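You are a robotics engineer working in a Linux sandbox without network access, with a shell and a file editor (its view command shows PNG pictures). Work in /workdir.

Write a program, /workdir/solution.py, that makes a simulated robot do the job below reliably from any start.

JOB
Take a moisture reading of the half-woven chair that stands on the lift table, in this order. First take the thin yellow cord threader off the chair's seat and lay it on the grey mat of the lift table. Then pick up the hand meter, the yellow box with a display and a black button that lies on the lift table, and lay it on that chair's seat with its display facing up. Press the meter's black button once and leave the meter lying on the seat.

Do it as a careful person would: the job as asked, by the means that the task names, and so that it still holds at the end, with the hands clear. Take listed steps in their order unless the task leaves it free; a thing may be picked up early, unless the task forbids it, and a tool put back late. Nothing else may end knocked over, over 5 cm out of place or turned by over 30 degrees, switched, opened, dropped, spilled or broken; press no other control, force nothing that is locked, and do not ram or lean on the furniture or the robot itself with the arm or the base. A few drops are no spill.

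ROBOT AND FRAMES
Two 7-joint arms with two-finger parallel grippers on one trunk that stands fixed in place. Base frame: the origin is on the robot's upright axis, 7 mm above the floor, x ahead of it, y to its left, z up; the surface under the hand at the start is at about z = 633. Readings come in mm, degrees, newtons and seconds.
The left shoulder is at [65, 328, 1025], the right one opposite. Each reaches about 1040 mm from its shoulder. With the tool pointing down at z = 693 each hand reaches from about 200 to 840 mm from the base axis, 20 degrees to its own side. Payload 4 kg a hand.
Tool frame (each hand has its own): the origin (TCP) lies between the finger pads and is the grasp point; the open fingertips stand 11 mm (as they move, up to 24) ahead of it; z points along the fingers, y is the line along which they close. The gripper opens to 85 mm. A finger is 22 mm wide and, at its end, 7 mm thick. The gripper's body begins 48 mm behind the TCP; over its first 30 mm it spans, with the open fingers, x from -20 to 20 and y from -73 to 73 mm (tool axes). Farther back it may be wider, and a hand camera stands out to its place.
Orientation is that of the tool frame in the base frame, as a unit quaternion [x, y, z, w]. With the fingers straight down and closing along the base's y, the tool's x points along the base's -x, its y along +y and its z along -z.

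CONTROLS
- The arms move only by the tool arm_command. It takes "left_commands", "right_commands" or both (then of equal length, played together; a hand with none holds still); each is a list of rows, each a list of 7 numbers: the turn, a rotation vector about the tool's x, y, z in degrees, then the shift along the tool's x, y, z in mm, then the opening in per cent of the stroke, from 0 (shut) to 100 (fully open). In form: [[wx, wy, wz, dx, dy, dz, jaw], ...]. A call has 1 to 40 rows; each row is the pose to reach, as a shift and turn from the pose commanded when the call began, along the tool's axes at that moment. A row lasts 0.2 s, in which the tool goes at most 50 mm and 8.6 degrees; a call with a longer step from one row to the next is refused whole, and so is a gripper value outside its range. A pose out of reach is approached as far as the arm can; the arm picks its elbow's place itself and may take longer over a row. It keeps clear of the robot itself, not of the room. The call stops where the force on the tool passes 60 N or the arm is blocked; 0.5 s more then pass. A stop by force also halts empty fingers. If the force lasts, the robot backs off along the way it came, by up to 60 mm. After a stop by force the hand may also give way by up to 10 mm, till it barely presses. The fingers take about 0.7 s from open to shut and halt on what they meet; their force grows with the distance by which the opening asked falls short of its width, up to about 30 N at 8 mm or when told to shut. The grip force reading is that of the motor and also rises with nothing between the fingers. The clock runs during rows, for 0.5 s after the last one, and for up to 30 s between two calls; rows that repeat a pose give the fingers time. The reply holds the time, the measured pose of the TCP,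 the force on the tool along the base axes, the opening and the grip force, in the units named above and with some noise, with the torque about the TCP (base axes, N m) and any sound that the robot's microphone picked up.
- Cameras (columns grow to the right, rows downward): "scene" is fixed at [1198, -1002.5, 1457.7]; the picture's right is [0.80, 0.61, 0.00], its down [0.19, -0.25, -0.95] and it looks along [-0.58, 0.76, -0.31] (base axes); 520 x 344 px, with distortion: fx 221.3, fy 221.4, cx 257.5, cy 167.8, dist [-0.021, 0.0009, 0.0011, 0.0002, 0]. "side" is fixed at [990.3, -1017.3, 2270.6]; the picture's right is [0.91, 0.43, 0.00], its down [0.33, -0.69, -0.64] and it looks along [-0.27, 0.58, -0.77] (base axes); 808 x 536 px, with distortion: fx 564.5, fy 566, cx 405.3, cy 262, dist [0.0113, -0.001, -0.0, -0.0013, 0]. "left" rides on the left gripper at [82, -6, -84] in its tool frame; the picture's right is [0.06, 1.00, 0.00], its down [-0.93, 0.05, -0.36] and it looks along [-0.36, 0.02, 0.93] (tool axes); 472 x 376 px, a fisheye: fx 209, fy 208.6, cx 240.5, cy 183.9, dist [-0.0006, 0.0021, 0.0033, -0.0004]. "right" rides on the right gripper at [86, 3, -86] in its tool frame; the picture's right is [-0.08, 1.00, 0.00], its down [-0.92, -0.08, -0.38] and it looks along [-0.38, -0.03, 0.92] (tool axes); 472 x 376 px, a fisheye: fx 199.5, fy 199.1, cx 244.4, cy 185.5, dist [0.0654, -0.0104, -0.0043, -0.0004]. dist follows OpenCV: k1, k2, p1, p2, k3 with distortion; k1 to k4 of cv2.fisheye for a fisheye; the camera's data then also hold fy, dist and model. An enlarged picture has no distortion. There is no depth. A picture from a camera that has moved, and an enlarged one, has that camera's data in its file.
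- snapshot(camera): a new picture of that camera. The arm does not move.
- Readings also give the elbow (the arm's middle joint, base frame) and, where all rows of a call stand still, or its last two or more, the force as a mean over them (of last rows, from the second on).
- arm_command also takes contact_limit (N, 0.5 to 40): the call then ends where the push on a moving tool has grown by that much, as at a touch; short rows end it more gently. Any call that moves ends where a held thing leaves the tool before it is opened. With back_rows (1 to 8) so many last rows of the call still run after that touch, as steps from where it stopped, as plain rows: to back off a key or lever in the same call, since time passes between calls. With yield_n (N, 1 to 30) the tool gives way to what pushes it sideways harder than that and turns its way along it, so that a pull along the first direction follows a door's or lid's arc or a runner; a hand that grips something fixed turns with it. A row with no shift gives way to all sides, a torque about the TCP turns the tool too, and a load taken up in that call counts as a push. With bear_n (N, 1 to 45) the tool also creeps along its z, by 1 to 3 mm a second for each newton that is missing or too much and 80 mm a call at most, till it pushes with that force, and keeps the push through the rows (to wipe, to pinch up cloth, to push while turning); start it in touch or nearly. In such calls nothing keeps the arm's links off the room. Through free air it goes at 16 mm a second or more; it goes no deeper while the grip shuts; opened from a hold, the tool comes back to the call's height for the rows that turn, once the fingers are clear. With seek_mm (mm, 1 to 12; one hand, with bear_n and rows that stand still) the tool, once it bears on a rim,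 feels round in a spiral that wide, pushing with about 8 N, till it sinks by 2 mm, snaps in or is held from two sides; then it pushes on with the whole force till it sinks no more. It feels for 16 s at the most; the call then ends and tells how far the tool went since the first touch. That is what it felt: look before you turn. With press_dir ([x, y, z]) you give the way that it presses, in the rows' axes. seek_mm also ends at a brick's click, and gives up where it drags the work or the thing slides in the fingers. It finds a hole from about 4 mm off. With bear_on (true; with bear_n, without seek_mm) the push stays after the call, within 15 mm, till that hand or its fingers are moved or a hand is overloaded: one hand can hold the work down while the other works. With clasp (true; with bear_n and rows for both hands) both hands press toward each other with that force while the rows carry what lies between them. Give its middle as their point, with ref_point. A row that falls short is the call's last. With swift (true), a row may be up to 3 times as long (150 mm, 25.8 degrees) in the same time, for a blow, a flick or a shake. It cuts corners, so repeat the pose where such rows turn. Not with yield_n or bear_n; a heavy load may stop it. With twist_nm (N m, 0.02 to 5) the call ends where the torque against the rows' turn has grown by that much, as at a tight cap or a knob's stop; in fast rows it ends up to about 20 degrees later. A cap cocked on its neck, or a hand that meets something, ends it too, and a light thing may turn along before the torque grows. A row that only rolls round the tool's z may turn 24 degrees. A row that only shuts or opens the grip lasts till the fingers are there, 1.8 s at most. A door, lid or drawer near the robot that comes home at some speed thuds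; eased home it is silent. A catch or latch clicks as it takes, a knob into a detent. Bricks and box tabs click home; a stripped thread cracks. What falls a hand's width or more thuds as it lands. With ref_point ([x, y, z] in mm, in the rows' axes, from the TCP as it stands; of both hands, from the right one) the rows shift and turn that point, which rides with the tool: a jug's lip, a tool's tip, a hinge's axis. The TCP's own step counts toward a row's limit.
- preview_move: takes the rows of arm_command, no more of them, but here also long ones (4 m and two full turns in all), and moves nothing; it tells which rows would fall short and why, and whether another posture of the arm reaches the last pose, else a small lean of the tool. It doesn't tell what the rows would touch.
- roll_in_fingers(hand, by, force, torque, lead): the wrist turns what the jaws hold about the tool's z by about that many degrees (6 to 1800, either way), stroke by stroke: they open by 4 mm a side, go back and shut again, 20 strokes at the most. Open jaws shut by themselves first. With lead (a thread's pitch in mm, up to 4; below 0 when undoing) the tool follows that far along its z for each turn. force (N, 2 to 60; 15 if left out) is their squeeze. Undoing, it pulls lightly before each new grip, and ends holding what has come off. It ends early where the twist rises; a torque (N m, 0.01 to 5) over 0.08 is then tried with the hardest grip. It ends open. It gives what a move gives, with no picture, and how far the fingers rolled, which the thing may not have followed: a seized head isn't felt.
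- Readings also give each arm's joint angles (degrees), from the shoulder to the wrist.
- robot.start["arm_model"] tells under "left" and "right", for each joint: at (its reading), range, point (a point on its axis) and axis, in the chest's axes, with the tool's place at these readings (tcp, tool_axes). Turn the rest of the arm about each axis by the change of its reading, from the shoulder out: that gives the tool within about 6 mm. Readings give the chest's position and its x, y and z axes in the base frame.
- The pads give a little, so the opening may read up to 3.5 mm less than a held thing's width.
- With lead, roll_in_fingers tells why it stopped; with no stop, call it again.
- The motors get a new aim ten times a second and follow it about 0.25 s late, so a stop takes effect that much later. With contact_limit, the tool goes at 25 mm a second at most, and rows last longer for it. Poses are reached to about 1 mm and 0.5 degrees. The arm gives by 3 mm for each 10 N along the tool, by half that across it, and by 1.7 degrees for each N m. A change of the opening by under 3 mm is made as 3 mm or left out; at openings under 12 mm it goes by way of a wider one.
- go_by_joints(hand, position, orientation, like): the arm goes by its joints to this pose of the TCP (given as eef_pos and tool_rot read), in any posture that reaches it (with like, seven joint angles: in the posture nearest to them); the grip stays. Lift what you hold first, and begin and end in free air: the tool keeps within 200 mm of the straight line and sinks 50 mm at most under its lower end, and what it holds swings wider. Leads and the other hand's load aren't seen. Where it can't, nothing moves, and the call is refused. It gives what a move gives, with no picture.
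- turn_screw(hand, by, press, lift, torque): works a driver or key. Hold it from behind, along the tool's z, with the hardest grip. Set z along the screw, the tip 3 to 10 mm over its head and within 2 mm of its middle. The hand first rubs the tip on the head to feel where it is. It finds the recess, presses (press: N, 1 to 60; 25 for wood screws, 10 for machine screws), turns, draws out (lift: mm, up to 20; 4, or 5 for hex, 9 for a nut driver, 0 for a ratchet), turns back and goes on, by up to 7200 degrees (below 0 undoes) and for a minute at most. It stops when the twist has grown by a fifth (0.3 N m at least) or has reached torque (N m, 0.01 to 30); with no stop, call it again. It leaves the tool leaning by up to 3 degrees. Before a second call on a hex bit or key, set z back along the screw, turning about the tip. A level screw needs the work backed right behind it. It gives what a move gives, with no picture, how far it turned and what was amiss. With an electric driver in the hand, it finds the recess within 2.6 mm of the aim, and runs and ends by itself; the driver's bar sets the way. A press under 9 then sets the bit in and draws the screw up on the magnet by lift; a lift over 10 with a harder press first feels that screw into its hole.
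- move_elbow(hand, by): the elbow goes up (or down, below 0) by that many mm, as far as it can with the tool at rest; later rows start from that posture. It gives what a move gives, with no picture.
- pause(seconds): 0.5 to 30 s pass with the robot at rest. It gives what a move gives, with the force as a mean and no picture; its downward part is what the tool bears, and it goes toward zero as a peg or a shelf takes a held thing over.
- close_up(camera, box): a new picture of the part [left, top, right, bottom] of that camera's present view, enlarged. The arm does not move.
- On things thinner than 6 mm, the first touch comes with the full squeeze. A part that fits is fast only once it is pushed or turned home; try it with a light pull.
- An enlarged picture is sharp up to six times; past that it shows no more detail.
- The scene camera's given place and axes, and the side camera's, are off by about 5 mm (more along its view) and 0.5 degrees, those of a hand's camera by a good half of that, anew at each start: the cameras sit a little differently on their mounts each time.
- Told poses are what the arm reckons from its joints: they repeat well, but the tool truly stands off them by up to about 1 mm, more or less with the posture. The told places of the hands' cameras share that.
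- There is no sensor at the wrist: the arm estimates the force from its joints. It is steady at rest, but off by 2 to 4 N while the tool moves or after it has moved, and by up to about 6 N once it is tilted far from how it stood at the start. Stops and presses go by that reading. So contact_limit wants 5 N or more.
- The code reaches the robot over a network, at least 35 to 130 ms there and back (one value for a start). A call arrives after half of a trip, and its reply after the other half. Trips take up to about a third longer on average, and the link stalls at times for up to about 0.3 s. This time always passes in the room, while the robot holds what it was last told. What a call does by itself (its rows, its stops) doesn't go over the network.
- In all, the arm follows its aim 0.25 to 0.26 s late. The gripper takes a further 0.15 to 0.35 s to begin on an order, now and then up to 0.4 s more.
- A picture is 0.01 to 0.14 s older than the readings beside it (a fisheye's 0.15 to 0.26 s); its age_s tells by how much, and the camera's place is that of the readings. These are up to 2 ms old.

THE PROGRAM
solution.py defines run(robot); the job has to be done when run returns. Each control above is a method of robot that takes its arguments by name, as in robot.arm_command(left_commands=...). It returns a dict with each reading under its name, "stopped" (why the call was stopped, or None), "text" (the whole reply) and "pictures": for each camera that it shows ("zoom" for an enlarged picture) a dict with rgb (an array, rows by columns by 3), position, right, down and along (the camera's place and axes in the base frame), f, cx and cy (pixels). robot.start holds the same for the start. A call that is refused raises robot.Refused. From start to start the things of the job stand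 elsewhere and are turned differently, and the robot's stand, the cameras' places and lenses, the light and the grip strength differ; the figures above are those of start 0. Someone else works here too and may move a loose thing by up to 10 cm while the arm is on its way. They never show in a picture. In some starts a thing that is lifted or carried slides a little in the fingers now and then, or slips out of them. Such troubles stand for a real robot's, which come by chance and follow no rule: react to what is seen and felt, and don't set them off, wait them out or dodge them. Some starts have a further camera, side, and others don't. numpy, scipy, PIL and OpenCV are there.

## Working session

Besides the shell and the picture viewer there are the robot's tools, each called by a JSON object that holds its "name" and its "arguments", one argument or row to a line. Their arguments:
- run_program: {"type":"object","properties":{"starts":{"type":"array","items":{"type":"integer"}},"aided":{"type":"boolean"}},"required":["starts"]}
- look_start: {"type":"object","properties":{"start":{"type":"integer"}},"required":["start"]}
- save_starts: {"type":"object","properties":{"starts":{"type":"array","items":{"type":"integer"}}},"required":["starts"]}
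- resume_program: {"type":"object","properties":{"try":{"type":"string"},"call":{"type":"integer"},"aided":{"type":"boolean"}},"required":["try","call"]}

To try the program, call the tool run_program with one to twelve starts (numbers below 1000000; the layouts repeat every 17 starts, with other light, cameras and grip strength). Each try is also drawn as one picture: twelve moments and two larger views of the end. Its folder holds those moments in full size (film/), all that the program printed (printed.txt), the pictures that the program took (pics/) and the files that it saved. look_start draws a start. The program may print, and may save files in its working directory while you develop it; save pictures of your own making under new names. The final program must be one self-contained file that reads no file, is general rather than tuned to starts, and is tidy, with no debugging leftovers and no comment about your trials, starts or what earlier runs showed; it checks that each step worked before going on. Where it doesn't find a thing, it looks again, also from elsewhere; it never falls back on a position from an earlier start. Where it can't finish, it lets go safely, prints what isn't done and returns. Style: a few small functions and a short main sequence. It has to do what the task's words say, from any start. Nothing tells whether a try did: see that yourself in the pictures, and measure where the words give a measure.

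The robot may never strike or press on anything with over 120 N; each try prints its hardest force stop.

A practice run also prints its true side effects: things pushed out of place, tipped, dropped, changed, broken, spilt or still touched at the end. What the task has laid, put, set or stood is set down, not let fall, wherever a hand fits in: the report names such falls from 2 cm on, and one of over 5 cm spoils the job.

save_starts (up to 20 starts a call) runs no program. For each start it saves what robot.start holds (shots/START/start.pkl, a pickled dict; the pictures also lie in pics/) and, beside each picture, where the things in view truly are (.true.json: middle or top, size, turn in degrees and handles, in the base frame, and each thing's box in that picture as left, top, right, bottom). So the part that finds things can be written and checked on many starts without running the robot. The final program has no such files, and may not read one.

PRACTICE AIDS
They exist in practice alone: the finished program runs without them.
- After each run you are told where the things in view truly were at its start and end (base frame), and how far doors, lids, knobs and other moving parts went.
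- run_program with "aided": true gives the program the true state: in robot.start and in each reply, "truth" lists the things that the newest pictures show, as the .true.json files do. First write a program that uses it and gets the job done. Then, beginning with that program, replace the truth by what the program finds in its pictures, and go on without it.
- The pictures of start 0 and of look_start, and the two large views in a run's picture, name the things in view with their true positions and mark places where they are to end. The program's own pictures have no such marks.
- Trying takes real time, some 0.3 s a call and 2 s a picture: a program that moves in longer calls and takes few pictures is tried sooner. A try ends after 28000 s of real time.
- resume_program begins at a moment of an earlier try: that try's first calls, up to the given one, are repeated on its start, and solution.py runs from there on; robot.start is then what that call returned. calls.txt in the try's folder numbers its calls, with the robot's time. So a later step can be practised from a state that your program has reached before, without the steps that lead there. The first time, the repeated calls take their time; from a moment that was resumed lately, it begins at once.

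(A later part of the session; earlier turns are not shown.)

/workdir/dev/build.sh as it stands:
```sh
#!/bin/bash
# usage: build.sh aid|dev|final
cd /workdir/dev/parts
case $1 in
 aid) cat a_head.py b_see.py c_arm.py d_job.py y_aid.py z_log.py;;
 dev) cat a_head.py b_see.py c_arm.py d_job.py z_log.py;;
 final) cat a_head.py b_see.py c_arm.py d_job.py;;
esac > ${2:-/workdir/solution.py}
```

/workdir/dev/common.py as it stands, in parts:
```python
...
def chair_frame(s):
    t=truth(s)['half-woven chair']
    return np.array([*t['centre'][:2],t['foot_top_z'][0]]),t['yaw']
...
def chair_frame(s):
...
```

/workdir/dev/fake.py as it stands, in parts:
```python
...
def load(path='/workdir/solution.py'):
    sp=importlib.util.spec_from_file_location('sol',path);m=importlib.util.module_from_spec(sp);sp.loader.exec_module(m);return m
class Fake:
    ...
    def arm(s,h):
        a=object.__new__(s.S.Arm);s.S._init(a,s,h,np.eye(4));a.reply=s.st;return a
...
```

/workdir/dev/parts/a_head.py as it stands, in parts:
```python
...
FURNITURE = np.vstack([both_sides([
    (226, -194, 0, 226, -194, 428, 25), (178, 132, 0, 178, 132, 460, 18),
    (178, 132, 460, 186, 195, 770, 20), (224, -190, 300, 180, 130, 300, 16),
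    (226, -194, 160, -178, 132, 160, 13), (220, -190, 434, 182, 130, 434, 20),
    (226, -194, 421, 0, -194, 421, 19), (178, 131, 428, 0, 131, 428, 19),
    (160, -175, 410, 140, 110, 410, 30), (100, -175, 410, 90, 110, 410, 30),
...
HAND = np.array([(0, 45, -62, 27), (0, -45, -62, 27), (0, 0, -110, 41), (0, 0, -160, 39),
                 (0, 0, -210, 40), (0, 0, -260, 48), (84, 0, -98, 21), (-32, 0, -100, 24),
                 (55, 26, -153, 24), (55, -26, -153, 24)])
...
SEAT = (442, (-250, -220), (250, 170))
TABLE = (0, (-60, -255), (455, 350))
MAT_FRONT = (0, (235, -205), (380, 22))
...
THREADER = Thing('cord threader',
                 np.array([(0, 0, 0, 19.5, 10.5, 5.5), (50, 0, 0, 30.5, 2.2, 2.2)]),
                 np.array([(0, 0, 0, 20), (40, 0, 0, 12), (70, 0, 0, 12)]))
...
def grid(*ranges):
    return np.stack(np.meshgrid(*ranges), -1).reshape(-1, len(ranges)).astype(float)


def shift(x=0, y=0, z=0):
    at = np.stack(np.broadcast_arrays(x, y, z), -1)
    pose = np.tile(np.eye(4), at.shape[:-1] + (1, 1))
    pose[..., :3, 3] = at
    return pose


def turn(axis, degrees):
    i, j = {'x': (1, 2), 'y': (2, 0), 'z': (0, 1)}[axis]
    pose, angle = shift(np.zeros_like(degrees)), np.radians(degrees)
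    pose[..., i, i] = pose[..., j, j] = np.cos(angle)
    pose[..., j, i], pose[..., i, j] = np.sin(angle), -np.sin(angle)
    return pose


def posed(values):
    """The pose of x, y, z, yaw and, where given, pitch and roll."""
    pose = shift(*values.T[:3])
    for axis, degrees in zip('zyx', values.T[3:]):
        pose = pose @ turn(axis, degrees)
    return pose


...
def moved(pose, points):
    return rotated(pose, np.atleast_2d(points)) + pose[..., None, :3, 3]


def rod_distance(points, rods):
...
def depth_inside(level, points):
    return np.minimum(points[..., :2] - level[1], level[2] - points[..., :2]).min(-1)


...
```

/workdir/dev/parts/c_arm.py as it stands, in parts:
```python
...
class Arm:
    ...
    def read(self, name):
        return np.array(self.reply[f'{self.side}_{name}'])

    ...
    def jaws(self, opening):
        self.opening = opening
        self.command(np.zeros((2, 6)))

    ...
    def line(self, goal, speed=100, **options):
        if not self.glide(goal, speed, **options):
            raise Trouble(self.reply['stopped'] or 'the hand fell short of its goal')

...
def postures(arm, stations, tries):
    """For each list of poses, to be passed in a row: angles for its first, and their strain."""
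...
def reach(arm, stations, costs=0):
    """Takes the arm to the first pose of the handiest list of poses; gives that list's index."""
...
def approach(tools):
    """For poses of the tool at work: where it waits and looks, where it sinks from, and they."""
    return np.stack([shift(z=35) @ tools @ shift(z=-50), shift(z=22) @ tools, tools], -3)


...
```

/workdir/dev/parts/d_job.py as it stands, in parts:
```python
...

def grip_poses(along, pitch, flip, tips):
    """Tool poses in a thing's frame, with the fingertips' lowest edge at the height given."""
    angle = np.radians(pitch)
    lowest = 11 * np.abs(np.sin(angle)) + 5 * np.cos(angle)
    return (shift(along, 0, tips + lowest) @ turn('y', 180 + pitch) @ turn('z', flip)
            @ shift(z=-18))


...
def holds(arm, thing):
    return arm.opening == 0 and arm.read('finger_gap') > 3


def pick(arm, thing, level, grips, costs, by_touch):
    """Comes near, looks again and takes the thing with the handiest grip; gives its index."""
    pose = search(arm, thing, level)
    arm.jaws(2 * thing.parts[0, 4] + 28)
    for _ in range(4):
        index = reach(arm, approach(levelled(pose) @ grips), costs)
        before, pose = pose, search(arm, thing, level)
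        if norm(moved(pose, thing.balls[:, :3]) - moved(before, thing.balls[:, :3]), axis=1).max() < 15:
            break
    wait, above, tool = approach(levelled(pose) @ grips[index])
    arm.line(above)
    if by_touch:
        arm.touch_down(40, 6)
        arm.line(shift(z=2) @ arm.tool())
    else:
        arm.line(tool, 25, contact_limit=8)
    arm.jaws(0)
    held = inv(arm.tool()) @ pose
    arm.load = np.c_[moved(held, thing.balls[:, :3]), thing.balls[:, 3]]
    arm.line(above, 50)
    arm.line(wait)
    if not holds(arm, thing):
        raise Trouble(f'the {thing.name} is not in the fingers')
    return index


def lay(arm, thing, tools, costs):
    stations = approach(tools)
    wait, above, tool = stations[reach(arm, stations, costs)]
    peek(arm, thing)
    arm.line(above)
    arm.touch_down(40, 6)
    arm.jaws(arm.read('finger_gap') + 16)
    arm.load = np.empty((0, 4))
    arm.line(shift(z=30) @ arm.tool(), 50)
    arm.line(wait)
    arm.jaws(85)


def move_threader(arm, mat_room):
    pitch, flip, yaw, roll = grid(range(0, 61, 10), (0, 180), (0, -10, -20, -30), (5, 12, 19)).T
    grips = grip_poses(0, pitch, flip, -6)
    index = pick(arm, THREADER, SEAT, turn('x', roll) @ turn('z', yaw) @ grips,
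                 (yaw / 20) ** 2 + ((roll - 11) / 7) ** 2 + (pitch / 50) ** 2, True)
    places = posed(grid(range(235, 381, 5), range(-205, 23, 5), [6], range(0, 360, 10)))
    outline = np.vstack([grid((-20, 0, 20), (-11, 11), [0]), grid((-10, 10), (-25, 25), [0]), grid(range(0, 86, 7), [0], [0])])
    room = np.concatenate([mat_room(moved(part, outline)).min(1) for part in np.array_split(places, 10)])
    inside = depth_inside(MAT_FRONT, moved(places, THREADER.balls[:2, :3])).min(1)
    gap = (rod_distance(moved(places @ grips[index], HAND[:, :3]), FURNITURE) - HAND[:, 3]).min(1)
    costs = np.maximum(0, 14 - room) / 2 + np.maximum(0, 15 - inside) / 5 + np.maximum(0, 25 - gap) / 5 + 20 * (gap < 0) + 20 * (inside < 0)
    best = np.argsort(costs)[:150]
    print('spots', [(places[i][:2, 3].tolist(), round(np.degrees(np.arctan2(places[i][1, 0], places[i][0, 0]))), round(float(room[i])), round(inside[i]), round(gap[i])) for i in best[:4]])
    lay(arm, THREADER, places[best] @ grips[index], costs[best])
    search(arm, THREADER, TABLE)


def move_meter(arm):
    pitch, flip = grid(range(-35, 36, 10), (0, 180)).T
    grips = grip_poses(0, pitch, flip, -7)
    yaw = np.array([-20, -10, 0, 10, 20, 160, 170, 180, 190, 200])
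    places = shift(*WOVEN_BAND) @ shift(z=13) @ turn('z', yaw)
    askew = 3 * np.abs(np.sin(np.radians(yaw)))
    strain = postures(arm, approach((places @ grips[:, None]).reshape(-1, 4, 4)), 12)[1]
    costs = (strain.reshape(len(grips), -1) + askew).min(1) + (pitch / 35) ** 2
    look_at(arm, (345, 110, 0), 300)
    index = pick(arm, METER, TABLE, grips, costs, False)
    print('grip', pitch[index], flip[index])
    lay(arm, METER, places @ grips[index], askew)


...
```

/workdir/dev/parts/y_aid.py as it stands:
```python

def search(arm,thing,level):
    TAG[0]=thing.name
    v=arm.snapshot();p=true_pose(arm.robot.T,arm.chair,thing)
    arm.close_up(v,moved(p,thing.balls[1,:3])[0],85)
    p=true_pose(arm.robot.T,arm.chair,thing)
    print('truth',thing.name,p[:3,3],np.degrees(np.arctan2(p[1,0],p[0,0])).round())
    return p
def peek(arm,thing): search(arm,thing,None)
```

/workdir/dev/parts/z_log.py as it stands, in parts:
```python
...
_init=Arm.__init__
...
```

```bash
cd /workdir/dev; cat > t3.py <<'E'
import fake,common as cm,numpy as np,sys
S=fake.load()
for s in (0,1,4,10,13,3,14):
    F=fake.Fake(s,S);o,yaw=cm.chair_frame(s);ch=S.posed(np.r_[o,yaw])
    a=object.__new__(S.Arm);S._init(a,F,'left' if s in(3,14) else 'right',ch)
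    th=S.shift(-96,117,449)@S.turn('z',11)
    print('start',s)
    for pitch in (20,30,40,50,60):
        out=[]
        for flip in (0,180):
            yw,roll=S.grid((0,-10,-20,-30,-40),(5,12,19)).T
            g=S.grip_poses(0,np.array(float(pitch)),np.array(float(flip)),-6)
            q,st=S.postures(a,S.approach(th@S.turn('x',roll)@S.turn('z',yw)@g),20);i=st.argmin()
            yy=np.arange(0,360,30.)
            q2,st2=S.postures(a,S.approach(S.shift(290,-40,6)@S.turn('z',yy)@g),12)
            low=(S.moved(S.shift(z=6)@g,S.HAND[:,:3])[:,2]-S.HAND[:,3]).min()
            print(' pitch',pitch,'flip',flip,'pick %.1f'%st[i],'yaws ok',sorted(set(yw[np.isfinite(st)].astype(int).tolist())),'lowest ball %.0f'%low,'lay',st2.round(0))
E
python3 t3.py
```

```text
start 0
 pitch 20 flip 0 pick 8.1 yaws ok [-40] lowest ball 57 lay [inf  4.  1.  3. inf inf inf inf inf inf inf inf]
 pitch 20 flip 180 pick inf yaws ok [] lowest ball 57 lay [inf  4.  2.  2. inf inf inf inf inf inf inf inf]
 pitch 30 flip 0 pick 4.4 yaws ok [-40, -30] lowest ball 52 lay [inf  4.  1.  1. inf inf inf inf inf inf inf inf]
 pitch 30 flip 180 pick 5.2 yaws ok [-40, -30] lowest ball 47 lay [inf  5.  3.  2. inf inf inf inf inf inf inf inf]
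 pitch 40 flip 0 pick 3.5 yaws ok [-40, -30] lowest ball 45 lay [inf  3.  2.  2. inf inf inf inf inf inf inf inf]
 pitch 40 flip 180 pick 5.1 yaws ok [-40, -30] lowest ball 25 lay [inf inf inf inf inf inf inf inf inf inf inf inf]
 pitch 50 flip 0 pick 2.6 yaws ok [-40, -30] lowest ball 36 lay [inf  4.  4.  4. inf inf inf inf inf inf inf inf]
 pitch 50 flip 180 pick inf yaws ok [] lowest ball 1 lay [inf inf inf inf inf inf inf inf inf inf inf inf]
 pitch 60 flip 0 pick 3.0 yaws ok [-40, -30, -20] lowest ball 19 lay [inf inf inf inf inf inf inf inf inf inf inf inf]
 pitch 60 flip 180 pick inf yaws ok [] lowest ball -24 lay [inf inf inf inf inf inf inf inf inf inf inf inf]
start 1
 pitch 20 flip 0 pick inf yaws ok [] lowest ball 57 lay [inf  4.  1.  3. inf inf inf inf inf inf inf inf]
 pitch 20 flip 180 pick inf yaws ok [] lowest ball 57 lay [inf  4.  1.  2. inf inf inf inf inf inf inf inf]
 pitch 30 flip 0 pick 3.8 yaws ok [-40, -30] lowest ball 52 lay [inf  4.  1.  1. inf inf inf inf inf inf inf inf]
 pitch 30 flip 180 pick 4.3 yaws ok [-40] lowest ball 47 lay [inf  4.  2.  2. inf inf inf inf inf inf inf inf]
 pitch 40 flip 0 pick 2.7 yaws ok [-40, -30] lowest ball 45 lay [inf  3.  2.  2. inf inf inf inf inf inf inf inf]
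 pitch 40 flip 180 pick 4.3 yaws ok [-40, -30] lowest ball 25 lay [inf inf inf inf inf inf inf inf inf inf inf inf]
 pitch 50 flip 0 pick 2.6 yaws ok [-40, -30] lowest ball 36 lay [inf  4.  4.  4. inf inf inf inf inf inf inf inf]
 pitch 50 flip 180 pick inf yaws ok [] lowest ball 1 lay [inf inf inf inf inf inf inf inf inf inf inf inf]
 pitch 60 flip 0 pick 2.9 yaws ok [-40, -30, -20] lowest ball 19 lay [inf inf inf inf inf inf inf inf inf inf inf inf]
 pitch 60 flip 180 pick inf yaws ok [] lowest ball -24 lay [inf inf inf inf inf inf inf inf inf inf inf inf]
start 4
 pitch 20 flip 0 pick 7.2 yaws ok [-40] lowest ball 57 lay [inf  4.  1.  3. inf inf inf inf inf inf inf inf]
 pitch 20 flip 180 pick 8.2 yaws ok [-40] lowest ball 57 lay [inf  4.  2.  2. inf inf inf inf inf inf inf inf]
 pitch 30 flip 0 pick 4.4 yaws ok [-40, -30] lowest ball 52 lay [inf  4.  1.  1. inf inf inf inf inf inf inf inf]
 pitch 30 flip 180 pick 4.9 yaws ok [-40, -30] lowest ball 47 lay [inf  4.  2.  2. inf inf inf inf inf inf inf inf]
 pitch 40 flip 0 pick 3.5 yaws ok [-40, -30] lowest ball 45 lay [inf  4.  2.  2. inf inf inf inf inf inf inf inf]
 pitch 40 flip 180 pick 5.0 yaws ok [-40, -30] lowest ball 25 lay [inf inf inf inf inf inf inf inf inf inf inf inf]
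 pitch 50 flip 0 pick 2.7 yaws ok [-40, -30] lowest ball 36 lay [inf  4.  4.  4. inf inf inf inf inf inf inf inf]
 pitch 50 flip 180 pick inf yaws ok [] lowest ball 1 lay [inf inf inf inf inf inf inf inf inf inf inf inf]
 pitch 60 flip 0 pick 2.9 yaws ok [-40, -30, -20] lowest ball 19 lay [inf inf inf inf inf inf inf inf inf inf inf inf]
 pitch 60 flip 180 pick inf yaws ok [] lowest ball -24 lay [inf inf inf inf inf inf inf inf inf inf inf inf]
start 10
 pitch 20 flip 0 pick 4.8 yaws ok [-40] lowest ball 57 lay [inf  4.  1.  3. inf inf inf inf inf inf inf inf]
 pitch 20 flip 180 pick 5.0 yaws ok [-40] lowest ball 57 lay [inf  4.  1.  2. inf inf inf inf inf inf inf inf]
 pitch 30 flip 0 pick 3.7 yaws ok [-40, -30] lowest ball 52 lay [inf  4.  1.  1. inf inf inf inf inf inf inf inf]
 pitch 30 flip 180 pick 3.4 yaws ok [-40, -30] lowest ball 47 lay [inf  4.  2.  2. inf inf inf inf inf inf inf inf]
 pitch 40 flip 0 pick 2.7 yaws ok [-40, -30] lowest ball 45 lay [inf  3.  2.  2. inf inf inf inf inf inf inf inf]
 pitch 40 flip 180 pick 4.1 yaws ok [-40, -30] lowest ball 25 lay [inf inf inf inf inf inf inf inf inf inf inf inf]
 pitch 50 flip 0 pick 2.5 yaws ok [-40, -30] lowest ball 36 lay [inf  4.  4.  4. inf inf inf inf inf inf inf inf]
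 pitch 50 flip 180 pick inf yaws ok [] lowest ball 1 lay [inf inf inf inf inf inf inf inf inf inf inf inf]
 pitch 60 flip 0 pick 2.8 yaws ok [-40, -30, -20] lowest ball 19 lay [inf inf inf inf inf inf inf inf inf inf inf inf]
 pitch 60 flip 180 pick inf yaws ok [] lowest ball -24 lay [inf inf inf inf inf inf inf inf inf inf inf inf]
start 13
 pitch 20 flip 0 pick 8.0 yaws ok [-40] lowest ball 57 lay [inf  4.  1.  3. inf inf inf inf inf inf inf inf]
 pitch 20 flip 180 pick inf yaws ok [] lowest ball 57 lay [inf  4.  1.  2. inf inf inf inf inf inf inf inf]
 pitch 30 flip 0 pick 4.4 yaws ok [-40, -30] lowest ball 52 lay [inf  4.  1.  1. inf inf inf inf inf inf inf inf]
 pitch 30 flip 180 pick 6.5 yaws ok [-40, -30] lowest ball 47 lay [inf  4.  2.  2. inf inf inf inf inf inf inf inf]
 pitch 40 flip 0 pick 3.3 yaws ok [-40, -30] lowest ball 45 lay [inf  3.  2.  2. inf inf inf inf inf inf inf inf]
 pitch 40 flip 180 pick 5.4 yaws ok [-40, -30] lowest ball 25 lay [inf inf inf inf inf inf inf inf inf inf inf inf]
 pitch 50 flip 0 pick 2.6 yaws ok [-40, -30] lowest ball 36 lay [inf  4.  4. inf inf inf inf inf inf inf inf inf]
 pitch 50 flip 180 pick inf yaws ok [] lowest ball 1 lay [inf inf inf inf inf inf inf inf inf inf inf inf]
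 pitch 60 flip 0 pick 2.8 yaws ok [-40, -30, -20] lowest ball 19 lay [inf inf inf inf inf inf inf inf inf inf inf inf]
 pitch 60 flip 180 pick inf yaws ok [] lowest ball -24 lay [inf inf inf inf inf inf inf inf inf inf inf inf]
start 3
 pitch 20 flip 0 pick inf yaws ok [] lowest ball 57 lay [inf  5.  2.  4. inf inf inf inf inf inf inf inf]
 pitch 20 flip 180 pick inf yaws ok [] lowest ball 57 lay [inf  4.  1.  2. inf inf inf inf inf inf inf inf]
 pitch 30 flip 0 pick inf yaws ok [] lowest ball 52 lay [inf  5.  2.  3. inf inf inf inf inf inf inf inf]
 pitch 30 flip 180 pick inf yaws ok [] lowest ball 47 lay [inf  4.  2.  2. inf inf inf inf inf inf inf inf]
 pitch 40 flip 0 pick 6.8 yaws ok [-30] lowest ball 45 lay [inf inf  3.  3. inf inf inf inf inf inf inf inf]
 pitch 40 flip 180 pick 7.6 yaws ok [-30] lowest ball 25 lay [inf inf inf inf inf inf inf inf inf inf inf inf]
 pitch 50 flip 0 pick 2.3 yaws ok [-40, -30] lowest ball 36 lay [inf inf  5.  6. inf inf inf inf inf inf inf inf]
 pitch 50 flip 180 pick inf yaws ok [] lowest ball 1 lay [inf inf inf inf inf inf inf inf inf inf inf inf]
 pitch 60 flip 0 pick 2.6 yaws ok [-40, -30, -20] lowest ball 19 lay [inf inf inf inf inf inf inf inf inf inf inf inf]
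 pitch 60 flip 180 pick inf yaws ok [] lowest ball -24 lay [inf inf inf inf inf inf inf inf inf inf inf inf]
start 14
 pitch 20 flip 0 pick inf yaws ok [] lowest ball 57 lay [inf  5.  2.  4. inf inf inf inf inf inf inf inf]
 pitch 20 flip 180 pick inf yaws ok [] lowest ball 57 lay [inf  4.  1.  2. inf inf inf inf inf inf inf inf]
 pitch 30 flip 0 pick inf yaws ok [] lowest ball 52 lay [inf  5.  3.  2. inf inf inf inf inf inf inf inf]
 pitch 30 flip 180 pick inf yaws ok [] lowest ball 47 lay [inf  4.  2.  2. inf inf inf inf inf inf inf inf]
 pitch 40 flip 0 pick 8.2 yaws ok [-30] lowest ball 45 lay [inf  6.  3.  3. inf inf inf inf inf inf inf inf]
 pitch 40 flip 180 pick 11.5 yaws ok [-30] lowest ball 25 lay [inf inf inf inf inf inf inf inf inf inf inf inf]
 pitch 50 flip 0 pick 2.4 yaws ok [-40, -30] lowest ball 36 lay [inf inf  6.  5. inf inf inf inf inf inf inf inf]
 pitch 50 flip 180 pick inf yaws ok [] lowest ball 1 lay [inf inf inf inf inf inf inf inf inf inf inf inf]
 pitch 60 flip 0 pick 2.7 yaws ok [-40, -30, -20] lowest ball 19 lay [inf inf inf inf inf inf inf inf inf inf inf inf]
 pitch 60 flip 180 pick inf yaws ok [] lowest ball -24 lay [inf inf inf inf inf inf inf inf inf inf inf inf]
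```

```bash
cd /workdir/dev; python3 - <<'E'
import re
p='parts/d_job.py';s=open(p).read()
s=s.replace('''def grip_poses(along, pitch, flip, tips):
    """Tool poses in a thing's frame, with the fingertips' lowest edge at the height given."""
    angle = np.radians(pitch)
    lowest = 11 * np.abs(np.sin(angle)) + 5 * np.cos(angle)
    return (shift(along, 0, tips + lowest) @ turn('y', 180 + pitch) @ turn('z', flip)
            @ shift(z=-18))
''','''def grip_poses(yaw, pitch, tips):
    """Tool poses in a thing's frame, with the fingertips' lowest edge at the height given."""
    angle = np.radians(pitch)
    lowest = 11 * np.abs(np.sin(angle)) + 5 * np.cos(angle)
    return shift(z=tips + lowest) @ turn('z', yaw) @ turn('y', 180 + pitch) @ shift(z=-18)
''')
a=s.index('def move_threader');b=s.index('def move_meter')
s=s[:a]+'''def move_threader(arm, mat_room):
    end, pitch, askew, roll = grid((0, 180), range(-20, 51, 10), (0, -10, -20, -30), (5, 12, 19)).T
    grips = grip_poses(end, pitch, -6)
    index = pick(arm, THREADER, SEAT, turn('x', roll) @ turn('z', askew) @ grips,
                 (askew / 20) ** 2 + ((roll - 11) / 7) ** 2 + (pitch / 25) ** 2, True)
    print('grip', end[index], pitch[index], askew[index], roll[index])
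    grip = turn('z', askew[index] / 3) @ grips[index]
    places = posed(grid(range(235, 381, 5), range(-205, 23, 5), [6], range(0, 360, 10)))
    outline = np.vstack([grid((-20, 0, 20), (-11, 11), [0]), grid((-10, 10), (-25, 25), [0]), grid(range(0, 86, 7), [0], [0])])
    room = np.concatenate([mat_room(moved(part, outline)).min(1) for part in np.array_split(places, 10)])
    inside = depth_inside(MAT_FRONT, moved(places, THREADER.balls[:2, :3])).min(1)
    gap = (rod_distance(moved(places @ grip, HAND[:, :3]), FURNITURE) - HAND[:, 3]).min(1)
    costs = np.maximum(0, 14 - room) / 2 + np.maximum(0, 15 - inside) / 5 + np.maximum(0, 25 - gap) / 5 + 20 * (gap < 0) + 20 * (inside < 0)
    best = (np.argsort(costs.reshape(-1, 36), 0)[:40:4] * 36 + np.arange(36)).ravel()
    i = best[lay(arm, THREADER, places[best] @ grip, costs[best])]
    print('spot', places[i][:2, 3].tolist(), round(np.degrees(np.arctan2(places[i][1, 0], places[i][0, 0]))), round(float(room[i])), round(inside[i]), round(gap[i]))
    search(arm, THREADER, TABLE)


'''+s[b:]
s=s.replace('''    pitch, flip = grid(range(-35, 36, 10), (0, 180)).T
    grips = grip_poses(0, pitch, flip, -7)''','''    flip, pitch = grid((0, 180), range(-30, 41, 10)).T
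    grips = grip_poses(flip, pitch, -7)''')
s=s.replace('''    wait, above, tool = stations[reach(arm, stations, costs)]
''','''    index = reach(arm, stations, costs)
    wait, above, tool = stations[index]
''').replace('''    arm.line(wait)
    arm.jaws(85)
''','''    arm.line(wait)
    arm.jaws(85)
    return index
''').replace('''    if not holds(arm, thing):
        raise''','''    peek(arm, thing)
    if not holds(arm, thing):
        raise''')
open(p,'w').write(s)
E
./build.sh aid; for s in 0 3; do time python3 fake.py $s 2>&1 | cut -c1-150 | grep -v '^ *$' | grep -v 'arm_c'; done
```

```text
1 t=1.8 cpu=4.9 go_by p=[351.2 -92.5 481.1] z=[  -5.   -7. -100.] gap=85.3 F=[0. 0. 0.] q=[114 -41  70  88  35 102 108] 0.0 
2 t=3.6 cpu=0.0 go_by p=[354.8 -42.2 470.3] z=[-11. -10. -99.] gap=85.3 F=[0. 0. 0.] q=[112 -40  80  84  32  97  87] 0.0 
3 t=5.4 cpu=0.0 go_by p=[373.7  17.1 460.5] z=[-18.  -7. -98.] gap=85.3 F=[0. 0. 0.] q=[109 -39  91  80  30  92  67] 0.0 
6 t=7.0 cpu=0.9 go_by p=[297.2  21.6 500.4] z=[-27.   6. -96.] gap=85.3 F=[0. 0. 0.] q=[116 -36  88  77  32  87  50] 0.0 
7 t=8.6 cpu=0.0 go_by p=[219.8   8.9 548.7] z=[-38.  15. -91.] gap=85.3 F=[0. 0. 0.] q=[122 -34  86  74  34  82  34] 0.0 
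8 t=10.2 cpu=0.0 go_by p=[145.8 -22.2 604.2] z=[-51.  21. -83.] gap=85.3 F=[0. 0. 0.] q=[128 -31  83  71  36  76  18] 0.0 
truth cord threader [-97.2 117.7 445.7] 12.0
13 t=12.6 cpu=1.0 go_by p=[ 75.4 -71.1 587.9] z=[-56.  26. -78.] gap=48.99995 F=[0. 0. 0.] q=[140 -34  81  77  51  71   3] 0.0 
14 t=14.3 cpu=0.0 go_by p=[ 30.3 -81.6 582. ] z=[-57.  45. -69.] gap=48.99995 F=[0. 0. 0.] q=[150 -32  85  83  69  68  -6] 0.0 
15 t=16.2 cpu=0.0 go_by p=[-52.2  86.9 527.5] z=[-66.  43. -62.] gap=48.99995 F=[0. 0. 0.] q=[156 -54  89  67  85  60 -15] 0.0 
truth cord threader [-97.2 117.7 445.7] 12.0
truth cord threader [-97.2 117.7 445.7] 12.0
grip 0.0 40.0 -30.0 19.0
26 t=29.5 cpu=1.6 go_by p=[ 161.  -121.3  594.3] z=[-19.  71. -67.] gap=22 F=[0. 0. 0.] q=[160 -32  74  89  79 109  18] 0.0 
27 t=32.6 cpu=0.0 go_by p=[375.5  12.6 453.5] z=[ -3. -28. -96.] gap=22 F=[0. 0. 0.] q=[123 -47  95  67  33 110  64] 0.0 
28 t=35.8 cpu=0.0 go_by p=[267.6 -22.   98. ] z=[-11. -63. -77.] gap=22 F=[0. 0. 0.] q=[134 -95  94  72  55  95 104] 0.0 
truth cord threader [-97.2 117.7 445.7] 12.0
spot [260.0, -65.0] 90 10 25 49
truth cord threader [-97.2 117.7 445.7] 12.0
39 t=47.4 cpu=1.2 go_by p=[329.1  48.3 121.4] z=[-18. -52. -84.] gap=85.0 F=[0. 0. 0.] q=[125 -90  94  72  56  93 100] 0.0 
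40 t=48.7 cpu=0.0 go_by p=[368.8  96.3 154.1] z=[-14. -33. -93.] gap=85.0 F=[0. 0. 0.] q=[122 -81  98  75  58  89  94] 0.0 
41 t=49.9 cpu=0.0 go_by p=[386.8 152.7 200.9] z=[-14. -13. -98.] gap=85.0 F=[0. 0. 0.] q=[120 -73  99  76  61  84  87] 0.0 
truth meter [354.3 140.4   9.7] 17.0
45 t=52.1 cpu=0.9 go_by p=[385.3 153.7 167.6] z=[-20. -12. -97.] gap=76.9998 F=[0. 0. 0.] q=[117 -76 100  79  62  78  76] 0.0 
46 t=53.4 cpu=0.0 go_by p=[381.9 151.7 137.2] z=[-26. -11. -96.] gap=76.9998 F=[0. 0. 0.] q=[115 -79 101  82  63  73  66] 0.0 
47 t=54.7 cpu=0.0 go_by p=[376.6 147.1 110.1] z=[-33. -10. -94.] gap=76.9998 F=[0. 0. 0.] q=[113 -82 102  85  64  67  55] 0.0 
truth meter [354.3 140.4   9.7] 17.0
truth meter [354.3 140.4   9.7] 17.0
grip 20.0 0.0
57 t=63.3 cpu=0.9 go_by p=[334.9 122.2 387.4] z=[-27.  25. -93.] gap=50 F=[0. 0. 0.] q=[111 -49  88  92  56  69  44] 0.0 
58 t=65.8 cpu=0.0 go_by p=[309.3  20.9 553.5] z=[ -6.  28. -96.] gap=50 F=[0. 0. 0.] q=[126 -36  77  73  54 104  32] 0.0 
59 t=67.7 cpu=0.0 go_by p=[133.3 -11.  552.4] z=[-34.   0. -94.] gap=50 F=[0. 0. 0.] q=[149 -44  86  53  46  98  15] 0.0 
truth meter [354.3 140.4   9.7] 17.0
truth meter [354.3 140.4   9.7] 17.0
71 t=80.8 cpu=1.1 go_by p=[327.2  51.8 492.2] z=[  -7.   -3. -100.] gap=50 F=[0. 0. 0.] q=[129 -43  94  63  41 105   0] 0.0 
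72 t=82.3 cpu=0.0 go_by p=[354.8  67.2 388.9] z=[  9.  -5. -99.] gap=50 F=[0. 0. 0.] q=[129 -50  97  74  49 101 -14] 0.0 
73 t=84.2 cpu=0.0 go_by p=[342.8 138.8 142.5] z=[ 12. -12. -98.] gap=50 F=[0. 0. 0.] q=[136 -72 114  71  61  84 -15] 0.0 
truth meter [354.3 140.4   9.7] 17.0
pressed to [ 0.  -0.  -3.4] 
truth meter [354.3 140.4   9.7] 17.0
chair [ 707.5 -144.5  636.3] -130.7 ([709.0, -145.0], 633.0, -130.0)
1 t=2.4 cpu=4.7 go_by p=[409.3  89.3 475.6] z=[  -1.    3. -100.] gap=85.3 F=[0. 0. 0.] q=[102 -35  73  89  33  99 108] 0.0 
2 t=4.7 cpu=0.0 go_by p=[395.2  44.6 468.3] z=[  -3.    9. -100.] gap=85.3 F=[0. 0. 0.] q=[ 97 -35  79  87  30  95  78] 0.0 
3 t=7.1 cpu=0.0 go_by p=[364.3 -43.8 459.7] z=[-14.  15. -98.] gap=85.3 F=[0. 0. 0.] q=[ 90 -39  86  82  31  90  46] 0.0 
6 t=8.4 cpu=0.9 go_by p=[285.4 -39.1 500.9] z=[-29.  11. -95.] gap=85.3 F=[0. 0. 0.] q=[ 99 -39  88  73  36  87  41] 0.0 
7 t=9.7 cpu=0.0 go_by p=[213.9 -26.4 549. ] z=[-44.   8. -90.] gap=85.3 F=[0. 0. 0.] q=[108 -38  90  63  40  84  36] 0.0 
8 t=11.0 cpu=0.0 go_by p=[152.   -7.2 602.5] z=[-57.   7. -82.] gap=85.3 F=[0. 0. 0.] q=[118 -38  93  54  44  81  32] 0.0 
truth cord threader [-107.2  110.6  447.7] 13.0
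13 t=13.3 cpu=0.8 go_by p=[103.6 -38.5 589.3] z=[-68.  14. -72.] gap=48.99995 F=[0. 0. 0.] q=[113 -45  88  57  47  70  20] 0.0 
14 t=14.7 cpu=0.0 go_by p=[ 57.  -96.5 562.6] z=[-76.  14. -63.] gap=48.99995 F=[0. 0. 0.] q=[112 -50  91  57  46  59  17] 0.0 
15 t=16.4 cpu=0.0 go_by p=[-54.3  80.6 520.9] z=[-77.  41. -48.] gap=48.99995 F=[0. 0. 0.] q=[130 -60  96  54  42  45   4] 0.0 
truth cord threader [-107.2  110.6  447.7] 13.0
truth cord threader [-107.2  110.6  447.7] 13.0
grip 0.0 50.0 -30.0 19.0
26 t=29.2 cpu=1.5 go_by p=[ 246.3 -144.5  626.8] z=[-41. -67. -62.] gap=22 F=[0. 0. 0.] q=[111 -17 111  77  62  73 -21] 0.0 
27 t=33.1 cpu=0.0 go_by p=[369.9  20.9 413.3] z=[-54. -70. -46.] gap=22 F=[0. 0. 0.] q=[128 -24  91 136  84  91 -83] 0.0 
28 t=37.7 cpu=0.0 go_by p=[298.5   4.9  90.3] z=[-49. -59. -64.] gap=22 F=[0. 0. 0.] q=[ 142  -79  127  133  129  102 -158] 0.0 
truth cord threader [-107.2  110.6  447.7] 13.0
spot [265.0, -35.0] 60 14 22 59
truth cord threader [-107.2  110.6  447.7] 13.0
39 t=49.5 cpu=1.1 go_by p=[317.2  34.1 115.3] z=[-35. -52. -78.] gap=85.0 F=[0. 0. 0.] q=[ 139  -77  111  131  112  100 -151] 0.0 
40 t=51.1 cpu=0.0 go_by p=[342.9  85.1 149. ] z=[-24. -36. -90.] gap=85.0 F=[0. 0. 0.] q=[ 135  -73   96  128   95   96 -144] 0.0 
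41 t=52.8 cpu=0.0 go_by p=[386.8 152.7 200.9] z=[-14. -13. -98.] gap=85.0 F=[0. 0. 0.] q=[ 132  -69   82  127   77   91 -137] 0.0 
truth meter [352.6 112.4  12.7] -86.0
45 t=57.4 cpu=0.9 go_by p=[377.1 134.7 169.7] z=[  -4.    2. -100.] gap=76.9998 F=[0. 0. 0.] q=[124 -77  82 123  77  88 -78] 0.0 
46 t=61.1 cpu=0.0 go_by p=[365.8 113.8 140.8] z=[ -1.  18. -98.] gap=76.9998 F=[0. 0. 0.] q=[116 -86  82 118  78  85 -20] 0.0 
47 t=64.8 cpu=0.0 go_by p=[354.1  89.2 113.1] z=[ -2.  34. -94.] gap=76.9998 F=[0. 0. 0.] q=[108 -94  83 114  78  82  38] 0.0 
truth meter [352.6 112.4  12.7] -86.0
truth meter [352.6 112.4  12.7] -86.0
grip 20.0 0.0
57 t=73.2 cpu=0.8 go_by p=[366.3  62.6 268.1] z=[   3.   -7. -100.] gap=50 F=[0. 0. 0.] q=[117 -63  80 109  62  94  13] 0.0 
58 t=76.0 cpu=0.0 go_by p=[314.6  18.5 539.4] z=[-17.  -5. -98.] gap=50 F=[0. 0. 0.] q=[110 -34  82  70  43 103  11] 0.0 
59 t=78.6 cpu=0.0 go_by p=[133.3 -11.  552.4] z=[-34.  -0. -94.] gap=50 F=[0. 0. 0.] q=[138 -43 110  34  47  99  -1] 0.0 
truth meter [352.6 112.4  12.7] -86.0
truth meter [352.6 112.4  12.7] -86.0
71 t=92.3 cpu=1.0 go_by p=[290.1 -17.7 529. ] z=[ -3. -34. -94.] gap=50 F=[0. 0. 0.] q=[134 -27 121  62  44 104  -1] 0.0 
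72 t=95.0 cpu=0.0 go_by p=[387.4  50.2 411.4] z=[  5. -54. -84.] gap=50 F=[0. 0. 0.] q=[135 -23 112 100  47  94 -14] 0.0 
73 t=97.7 cpu=0.0 go_by p=[350.2 123.9 145.5] z=[ 15.  -9. -98.] gap=50 F=[0. 0. 0.] q=[135 -60 112 107  60  72 -24] 0.0 
truth meter [352.6 112.4  12.7] -86.0
pressed to [ 0.  -0.  -3.4] 
truth meter [352.6 112.4  12.7] -86.0
chair [791.  542.4 649.3] -173.5 ([797.0, 548.0], 649.0, -173.0)
real	0m10.120s
user	0m13.934s
sys	0m0.679s

real	0m9.442s
user	0m12.873s
sys	0m0.776s
```

{"name": "run_program", "arguments": {
  "starts": [0],
  "aided": true
}}

```text
start 0: the program ran to its end; ended at 106 s after 81 calls; force stops 0; side effects: none; picture: runs/007_start0/film.png
truly, at the start (base frame, mm): cord threader middle [846.0, -173.0, 1082.0], turned -119.0 degrees; lift table mat top [636.0, -94.0, 633.0], turned -133.0 degrees; moisture meter middle [580.0, -511.0, 646.0], turned 156.0 degrees; half-woven chair middle [709.0, -145.0, 1028.0], turned -130.0 degrees; moisture meter read button middle [587.0, -495.0, 664.0], slid to -0.0 (shut 0.0, open 4.0); dark tie cord middle [419.0, -334.0, 787.0]
truly, at the end (base frame, mm): cord threader middle [507.0, -322.0, 642.0], turned -68.0 degrees; lift table mat top [636.0, -94.0, 633.0], turned -133.0 degrees; moisture meter middle [625.0, -224.0, 1085.0], turned 140.0 degrees; half-woven chair middle [709.0, -145.0, 1028.0], turned -130.0 degrees; moisture meter read button middle [636.0, -210.0, 1103.0], slid to -0.0 (shut 0.0, open 4.0)
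truly, parts that move: moisture meter read button slides from 0 (shut) to 4 (open) mm: -0 at the start, -0 to 4 on the way, -0 at the end; blue pliers handle turns from 0 (shut) to 110 (open) degrees: 62 at the start, 62 to 62 on the way, 62 at the end; lift table platform slides from -200 (shut) to 120 (open) mm: -0 at the start, -0 to -0 on the way, -0 at the end; air stapler trigger slides from 0 (shut) to 6 (open) mm: -0 at the start, -0 to -0 on the way, -0 at the end; lift table outer arms turns from -30 (shut) to 25 (open) degrees: -0 at the start, -0 to -0 on the way, -0 at the end; lift table inner arms turns from -60 (shut) to 50 (open) degrees: -0 at the start, -0 to -0 on the way, -0 at the end; lift table pump pedal turns from 0 (shut) to 30 (open) degrees: -0 at the start, -0 to -0 on the way, -0 at the end
changed by as much as was asked; the commanded pose now lies on the row's line, as far along as the tool got
pressed to [ 0.1  0.1 -4.3] 's z of: [200.0, -190.0]
chest position: [-0.1, 0.0, 1024.8]
chest axes: [[1.0, 0.0, 0.0], [0.0, 1.0, 0.0], [0.0, 0.0, 1.0]]
heard: click
stopped in row 16 (right hand): the force on the tool changed by as much as was asked; the commanded pose now lies on the row's line, as far along as the tool got
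78 t=103.8 cpu=0.0 arm_c p=[ 95.9 -10.9 520.6] z=[-32.   9. -94.] gap=0.0 F=[-2.9  0.7 -0.4] q=[154 -42  99  57  43  89   0]  
ight_elbow: [311.7, -441.1, 1343.1]
right joints allow a turn about the tool's z of: [200.0, -180.0]
chest position: [-0.1, 0.0, 1024.8]
chest axes: [[1.0, 0.0, 0.0], [0.0, 1.0, 0.0], [0.0, 0.0, 1.0]]
79 t=105.2 cpu=0.0 arm_c p=[113.5 -15.  581.1] z=[-34.   9. -94.] gap=0.0 F=[-1.4  1.2 -0.4] q=[156 -39  98  47  43  97   4]  
truth meter [109.7 -11.  450. ] -0.0
chair [ 708.4 -141.6  635. ] -129.9 ([709.0, -145.0], 633.0, -130.0)
```

```bash
cd /workdir/runs/007_start0; cut -c1-200 printed.txt | grep -v '^ *$' | sed 's/q=\[[^]]*\]//' | head -90; ls pics film
```

```text
1 t=6.5 cpu=4.8 go_by p=[351.5 -92.2 480.9] z=[  -5.   -7. -100.] gap=85.3 F=[-1.7  1.2  1.4]  0.0 
2 t=8.3 cpu=0.0 go_by p=[354.5 -42.4 469.7] z=[-11. -10. -99.] gap=85.3 F=[-1.5 -0.1  0. ]  0.0 
3 t=10.2 cpu=0.0 go_by p=[373.4  17.6 460.4] z=[-17.  -7. -98.] gap=85.3 F=[ 0.   1.4 -0.1]  0.0 
6 t=12.5 cpu=0.5 go_by p=[297.   22.3 500.8] z=[-26.   5. -96.] gap=85.3 F=[-2.3  1.  -0.9]  1.0 
7 t=14.1 cpu=0.0 go_by p=[219.9   8.6 548.8] z=[-38.  15. -91.] gap=85.3 F=[-3.  -0.5 -0.7]  0.0 
8 t=15.8 cpu=0.0 go_by p=[146.5 -22.2 604.4] z=[-52.  21. -83.] gap=85.3 F=[-3.8  0.2 -2.7]  0.0 
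truth cord threader [-92.8 120.2 447. ] 11.0
12 t=18.2 cpu=0.0 arm_c p=[151.8 -24.6 606.7] z=[-52.  21. -83.] gap=49.1 F=[-3.6  0.5 -2.6]   
13 t=20.5 cpu=0.5 go_by p=[104.8 -48.5 595.9] z=[-46.  42. -78.] gap=49.1 F=[-4.   0.  -0.5]  1.0 
14 t=22.3 cpu=0.0 go_by p=[ 54.6 -78.7 586.2] z=[-50.  54. -68.] gap=49.1 F=[-6.5  1.2  0.8]  2.0 
15 t=24.1 cpu=0.0 go_by p=[-48.7  88.2 529. ] z=[-65.  43. -62.] gap=49.1 F=[-5.3  1.1  0.1]  1.0 
truth cord threader [-92.8 120.2 447. ] 11.0
18 t=25.5 cpu=0.0 arm_c p=[-80.6 111.9 484.2] z=[-65.  44. -62.] gap=49.1 F=[-4.3  1.2  0.5]   
19 t=29.4 cpu=0.0 arm_c p=[-80.4 111.6 466.1] z=[-66.  44. -61.] gap=49.1 F=[-4.1 -0.1  1.4]   stopped in row 16 (right hand): the force on the tool changed by as much a
20 t=30.2 cpu=0.0 arm_c p=[-80.5 111.4 466.5] z=[-65.  44. -62.] gap=49.1 F=[-3.4  0.9 -0.6]   
21 t=31.8 cpu=0.0 arm_c p=[-79.9 112.1 468.7] z=[-65.  44. -62.] gap=21.1 F=[-4.1  1.1  1.2]   
22 t=32.9 cpu=0.0 arm_c p=[-81.8 109.9 482.8] z=[-65.  43. -62.] gap=21.1 F=[-4.8  0.4 -1.2]   
23 t=34.3 cpu=0.0 arm_c p=[-47.9  88.9 529.2] z=[-65.  44. -62.] gap=21.1 F=[-4.1  1.3 -0.2]   
truth cord threader [-64.9 101.6 507. ] -19.0
grip 0.0 40.0 -30.0 19.0
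26 t=38.5 cpu=1.0 go_by p=[156.1 -75.9 597.8] z=[-37.  57. -74.] gap=21.1 F=[-4.5  1.4  0.2]  3.0 
27 t=41.4 cpu=0.0 go_by p=[345.7  30.6 445.1] z=[  0.  25. -97.] gap=21.1 F=[-2.1  0.6 -0.5]  1.0 
28 t=44.3 cpu=0.0 go_by p=[276.3 -22.1  97.3] z=[-32. -55. -77.] gap=21.1 F=[-1.   1.3  0.2]  1.0 
truth cord threader [268.8 -35.6  76. ] 61.0
31 t=45.8 cpu=0.0 arm_c p=[261.4 -50.2  47.6] z=[-32. -56. -77.] gap=21.1 F=[-2.1  1.4 -0.1]   
32 t=49.0 cpu=0.0 arm_c p=[261.5 -50.   32. ] z=[-32. -56. -76.] gap=20.9 F=[-1.   1.4 -0.2]   stopped in row 12 (right hand): the force on the tool changed by as much a
33 t=50.4 cpu=0.0 arm_c p=[261.7 -49.9  32.1] z=[-32. -56. -76.] gap=36.4 F=[-1.1  1.3  0. ]   
34 t=51.8 cpu=0.0 arm_c p=[260.9 -50.9  62.2] z=[-32. -56. -76.] gap=36.4 F=[-0.8  1.8 -1. ]   
35 t=53.0 cpu=0.0 arm_c p=[277.3 -21.1  98.4] z=[-32. -56. -76.] gap=36.4 F=[-0.6  2.2 -0.1]   
36 t=54.6 cpu=0.0 arm_c p=[277.1 -21.9  97.9] z=[-32. -55. -77.] gap=85.3 F=[-0.1  2.5 -0.2]   
spot [255.0, -60.0] 70 17 20 52
truth cord threader [253.9 -64.3   7. ] 62.0
39 t=56.7 cpu=0.7 go_by p=[311.   41.  119.3] z=[-27. -42. -87.] gap=85.3 F=[-1.6  1.9 -1. ]  1.0 
40 t=58.0 cpu=0.0 go_by p=[348.  100.  154.3] z=[-21. -28. -94.] gap=85.3 F=[-1.9  1.5 -1.7]  1.0 
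41 t=59.1 cpu=0.0 go_by p=[387.1 153.5 201. ] z=[-13. -13. -98.] gap=85.3 F=[-1.4 -1.1  1.1]  1.0 
truth meter [359.  136.8  11. ] 16.0
44 t=60.8 cpu=0.0 arm_c p=[386.6 153.3 201. ] z=[-13. -13. -98.] gap=77.1 F=[-1.6 -0.7  0.8]   
45 t=62.6 cpu=0.5 go_by p=[386.9 152.5 167.5] z=[-19. -12. -97.] gap=77.1 F=[-1.8  1.9  2. ]  1.0 
46 t=64.0 cpu=0.0 go_by p=[385.4 149.1 137.7] z=[-26. -11. -96.] gap=77.1 F=[-1.6  0.4  1.2]  1.0 
47 t=65.3 cpu=0.0 go_by p=[381.7 143.4 111.8] z=[-33.  -9. -94.] gap=77.1 F=[-0.9  1.   0.4]  1.0 
truth meter [359.  136.8  11. ] 16.0
50 t=67.0 cpu=0.0 arm_c p=[364.1 138.5  50.7] z=[-33.  -9. -94.] gap=77.1 F=[-2.8  2.  -0.2]   
51 t=68.6 cpu=0.0 arm_c p=[365.4 137.8  29.4] z=[-33.  -9. -94.] gap=77.1 F=[-3.   1.5  0.1]   
52 t=70.7 cpu=0.0 arm_c p=[365.4 137.9  29.7] z=[-33. -10. -94.] gap=50.0 F=[-3.5  1.8 -0.2]   
53 t=72.0 cpu=0.0 arm_c p=[364.8 138.6  51.5] z=[-33. -10. -94.] gap=50.0 F=[-2.6  1.5 -1.9]   
54 t=73.4 cpu=0.0 arm_c p=[381.5 142.5 111.4] z=[-33.  -9. -94.] gap=50.0 F=[-2.2  0.5 -2.4]   
truth meter [374.9 141.   92. ] 16.0
grip 20.0 0.0
57 t=76.1 cpu=0.5 go_by p=[329.8 126.4 339.7] z=[-24.  -9. -96.] gap=50.0 F=[-2.7  1.5 -2.7]  1.0 
58 t=78.0 cpu=0.0 go_by p=[308.6  47.6 546. ] z=[-23.   6. -97.] gap=50.0 F=[-3.6  0.7 -2.1]  0.0 
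59 t=79.9 cpu=0.0 go_by p=[133.2 -10.6 552.2] z=[-34.   0. -94.] gap=50.0 F=[-4.5 -0.5 -0.7]  1.0 
truth meter [126.8 -11.1 533. ] -0.0
62 t=81.6 cpu=0.0 arm_c p=[116.1 -11.6 492.4] z=[-34.  -0. -94.] gap=50.0 F=[-3.4  1.2 -1.3]   
63 t=85.5 cpu=0.0 arm_c p=[116.3 -11.8 468.8] z=[-34.  -0. -94.] gap=50.0 F=[-2.8  2.2  0.6]   stopped in row 17 (right hand): the force on the tool changed by as much a
64 t=86.9 cpu=0.0 arm_c p=[115.9 -11.6 468.8] z=[-34.  -0. -94.] gap=66.4 F=[-2.2  2.6  0.3]   
65 t=88.2 cpu=0.0 arm_c p=[115.9 -12.  499. ] z=[-34.  -0. -94.] gap=66.4 F=[-2.7  0.7  0.2]   
66 t=89.4 cpu=0.0 arm_c p=[134.2 -10.8 552.3] z=[-34.  -0. -94.] gap=66.4 F=[-3.8  0.  -0.9]   
67 t=90.8 cpu=0.0 arm_c p=[133.9 -10.9 551.8] z=[-34.  -0. -94.] gap=85.3 F=[-4.   0.5 -0.4]   
truth meter [109.  -11.7 450. ] -0.0
70 t=93.0 cpu=0.0 arm_c p=[133.9 -11.  551.9] z=[-34.  -0. -94.] gap=0.0 F=[-4.1  0.5 -0.3]   
71 t=94.7 cpu=0.6 go_by p=[125.7 -12.4 560.1] z=[-34.   2. -94.] gap=0.0 F=[-3.7  1.  -1.7]  1.0 
72 t=95.9 cpu=0.0 go_by p=[119.3 -14.1 570.8] z=[-33.   6. -94.] gap=0.0 F=[-2.2  1.  -1.5]  1.0 
73 t=96.9 cpu=0.0 go_by p=[113.3 -15.8 581.6] z=[-33.   9. -94.] gap=0.0 F=[-2.7  1.8 -0.1]  3.0 
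truth meter [109.  -11.7 450. ] -0.0
76 t=98.6 cpu=0.0 arm_c p=[ 96.1 -10.9 510.8] z=[-33.   9. -94.] gap=0.0 F=[-2.7  0.4  1. ]   
77 t=102.6 cpu=0.0 arm_c p=[ 96.5 -11.  495. ] z=[-33.  10. -94.] gap=0.0 F=[-3.8 -0.1  1.6]   heard: click | stopped in row 16 (right hand): the force on the tool chang
pressed to [ 0.1  0.1 -4.3] 's z of: [200.0, -190.0]
chest position: [-0.1, 0.0, 1024.8]
chest axes: [[1.0, 0.0, 0.0], [0.0, 1.0, 0.0], [0.0, 0.0, 1.0]]
heard: click
stopped in row 16 (right hand): the force on the tool changed by as much as was asked; the commanded pose now lies on the row's line, as far along as the tool got
78 t=103.8 cpu=0.0 arm_c p=[ 95.9 -10.9 520.6] z=[-32.   9. -94.] gap=0.0 F=[-2.9  0.7 -0.4]   
ight_elbow: [311.7, -441.1, 1343.1]
right joints allow a turn about the tool's z of: [200.0, -180.0]
chest position: [-0.1, 0.0, 1024.8]
chest axes: [[1.0, 0.0, 0.0], [0.0, 1.0, 0.0], [0.0, 0.0, 1.0]]
79 t=105.2 cpu=0.0 arm_c p=[113.5 -15.  581.1] z=[-34.   9. -94.] gap=0.0 F=[-1.4  1.2 -0.4]   
truth meter [109.7 -11.  450. ] -0.0
chair [ 708.4 -141.6  635. ] -129.9 ([709.0, -145.0], 633.0, -130.0)
film:
00_0s.png
01_13s.png
02_18s.png
03_29s.png
04_41s.png
05_49s.png
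06_61s.png
07_67s.png
08_80s.png
09_91s.png
10_96s.png
11_106s.png

pics:
000_left.json
000_left.png
000_right.json
000_right.png
000_scene.json
000_scene.png
000_side.json
000_side.png
005_right.json
005_right.png
006_zoom.json
006_zoom.png
011_right.json
011_right.png
012_right.json
012_right.png
013_zoom.json
013_zoom.png
020_right.json
020_right.png
021_zoom.json
021_zoom.png
029_right.json
029_right.png
030_zoom.json
030_zoom.png
036_right.json
036_right.png
037_zoom.json
037_zoom.png
046_right.json
046_right.png
047_zoom.json
047_zoom.png
051_right.json
051_right.png
052_zoom.json
052_zoom.png
058_right.json
058_right.png
059_zoom.json
059_zoom.png
067_right.json
067_right.png
068_zoom.json
068_zoom.png
073_right.json
073_right.png
074_zoom.json
074_zoom.png
083_right.json
083_right.png
084_zoom.json
084_zoom.png
090_right.json
090_right.png
091_zoom.json
091_zoom.png
097_right.json
097_right.png
098_zoom.json
098_zoom.png
```

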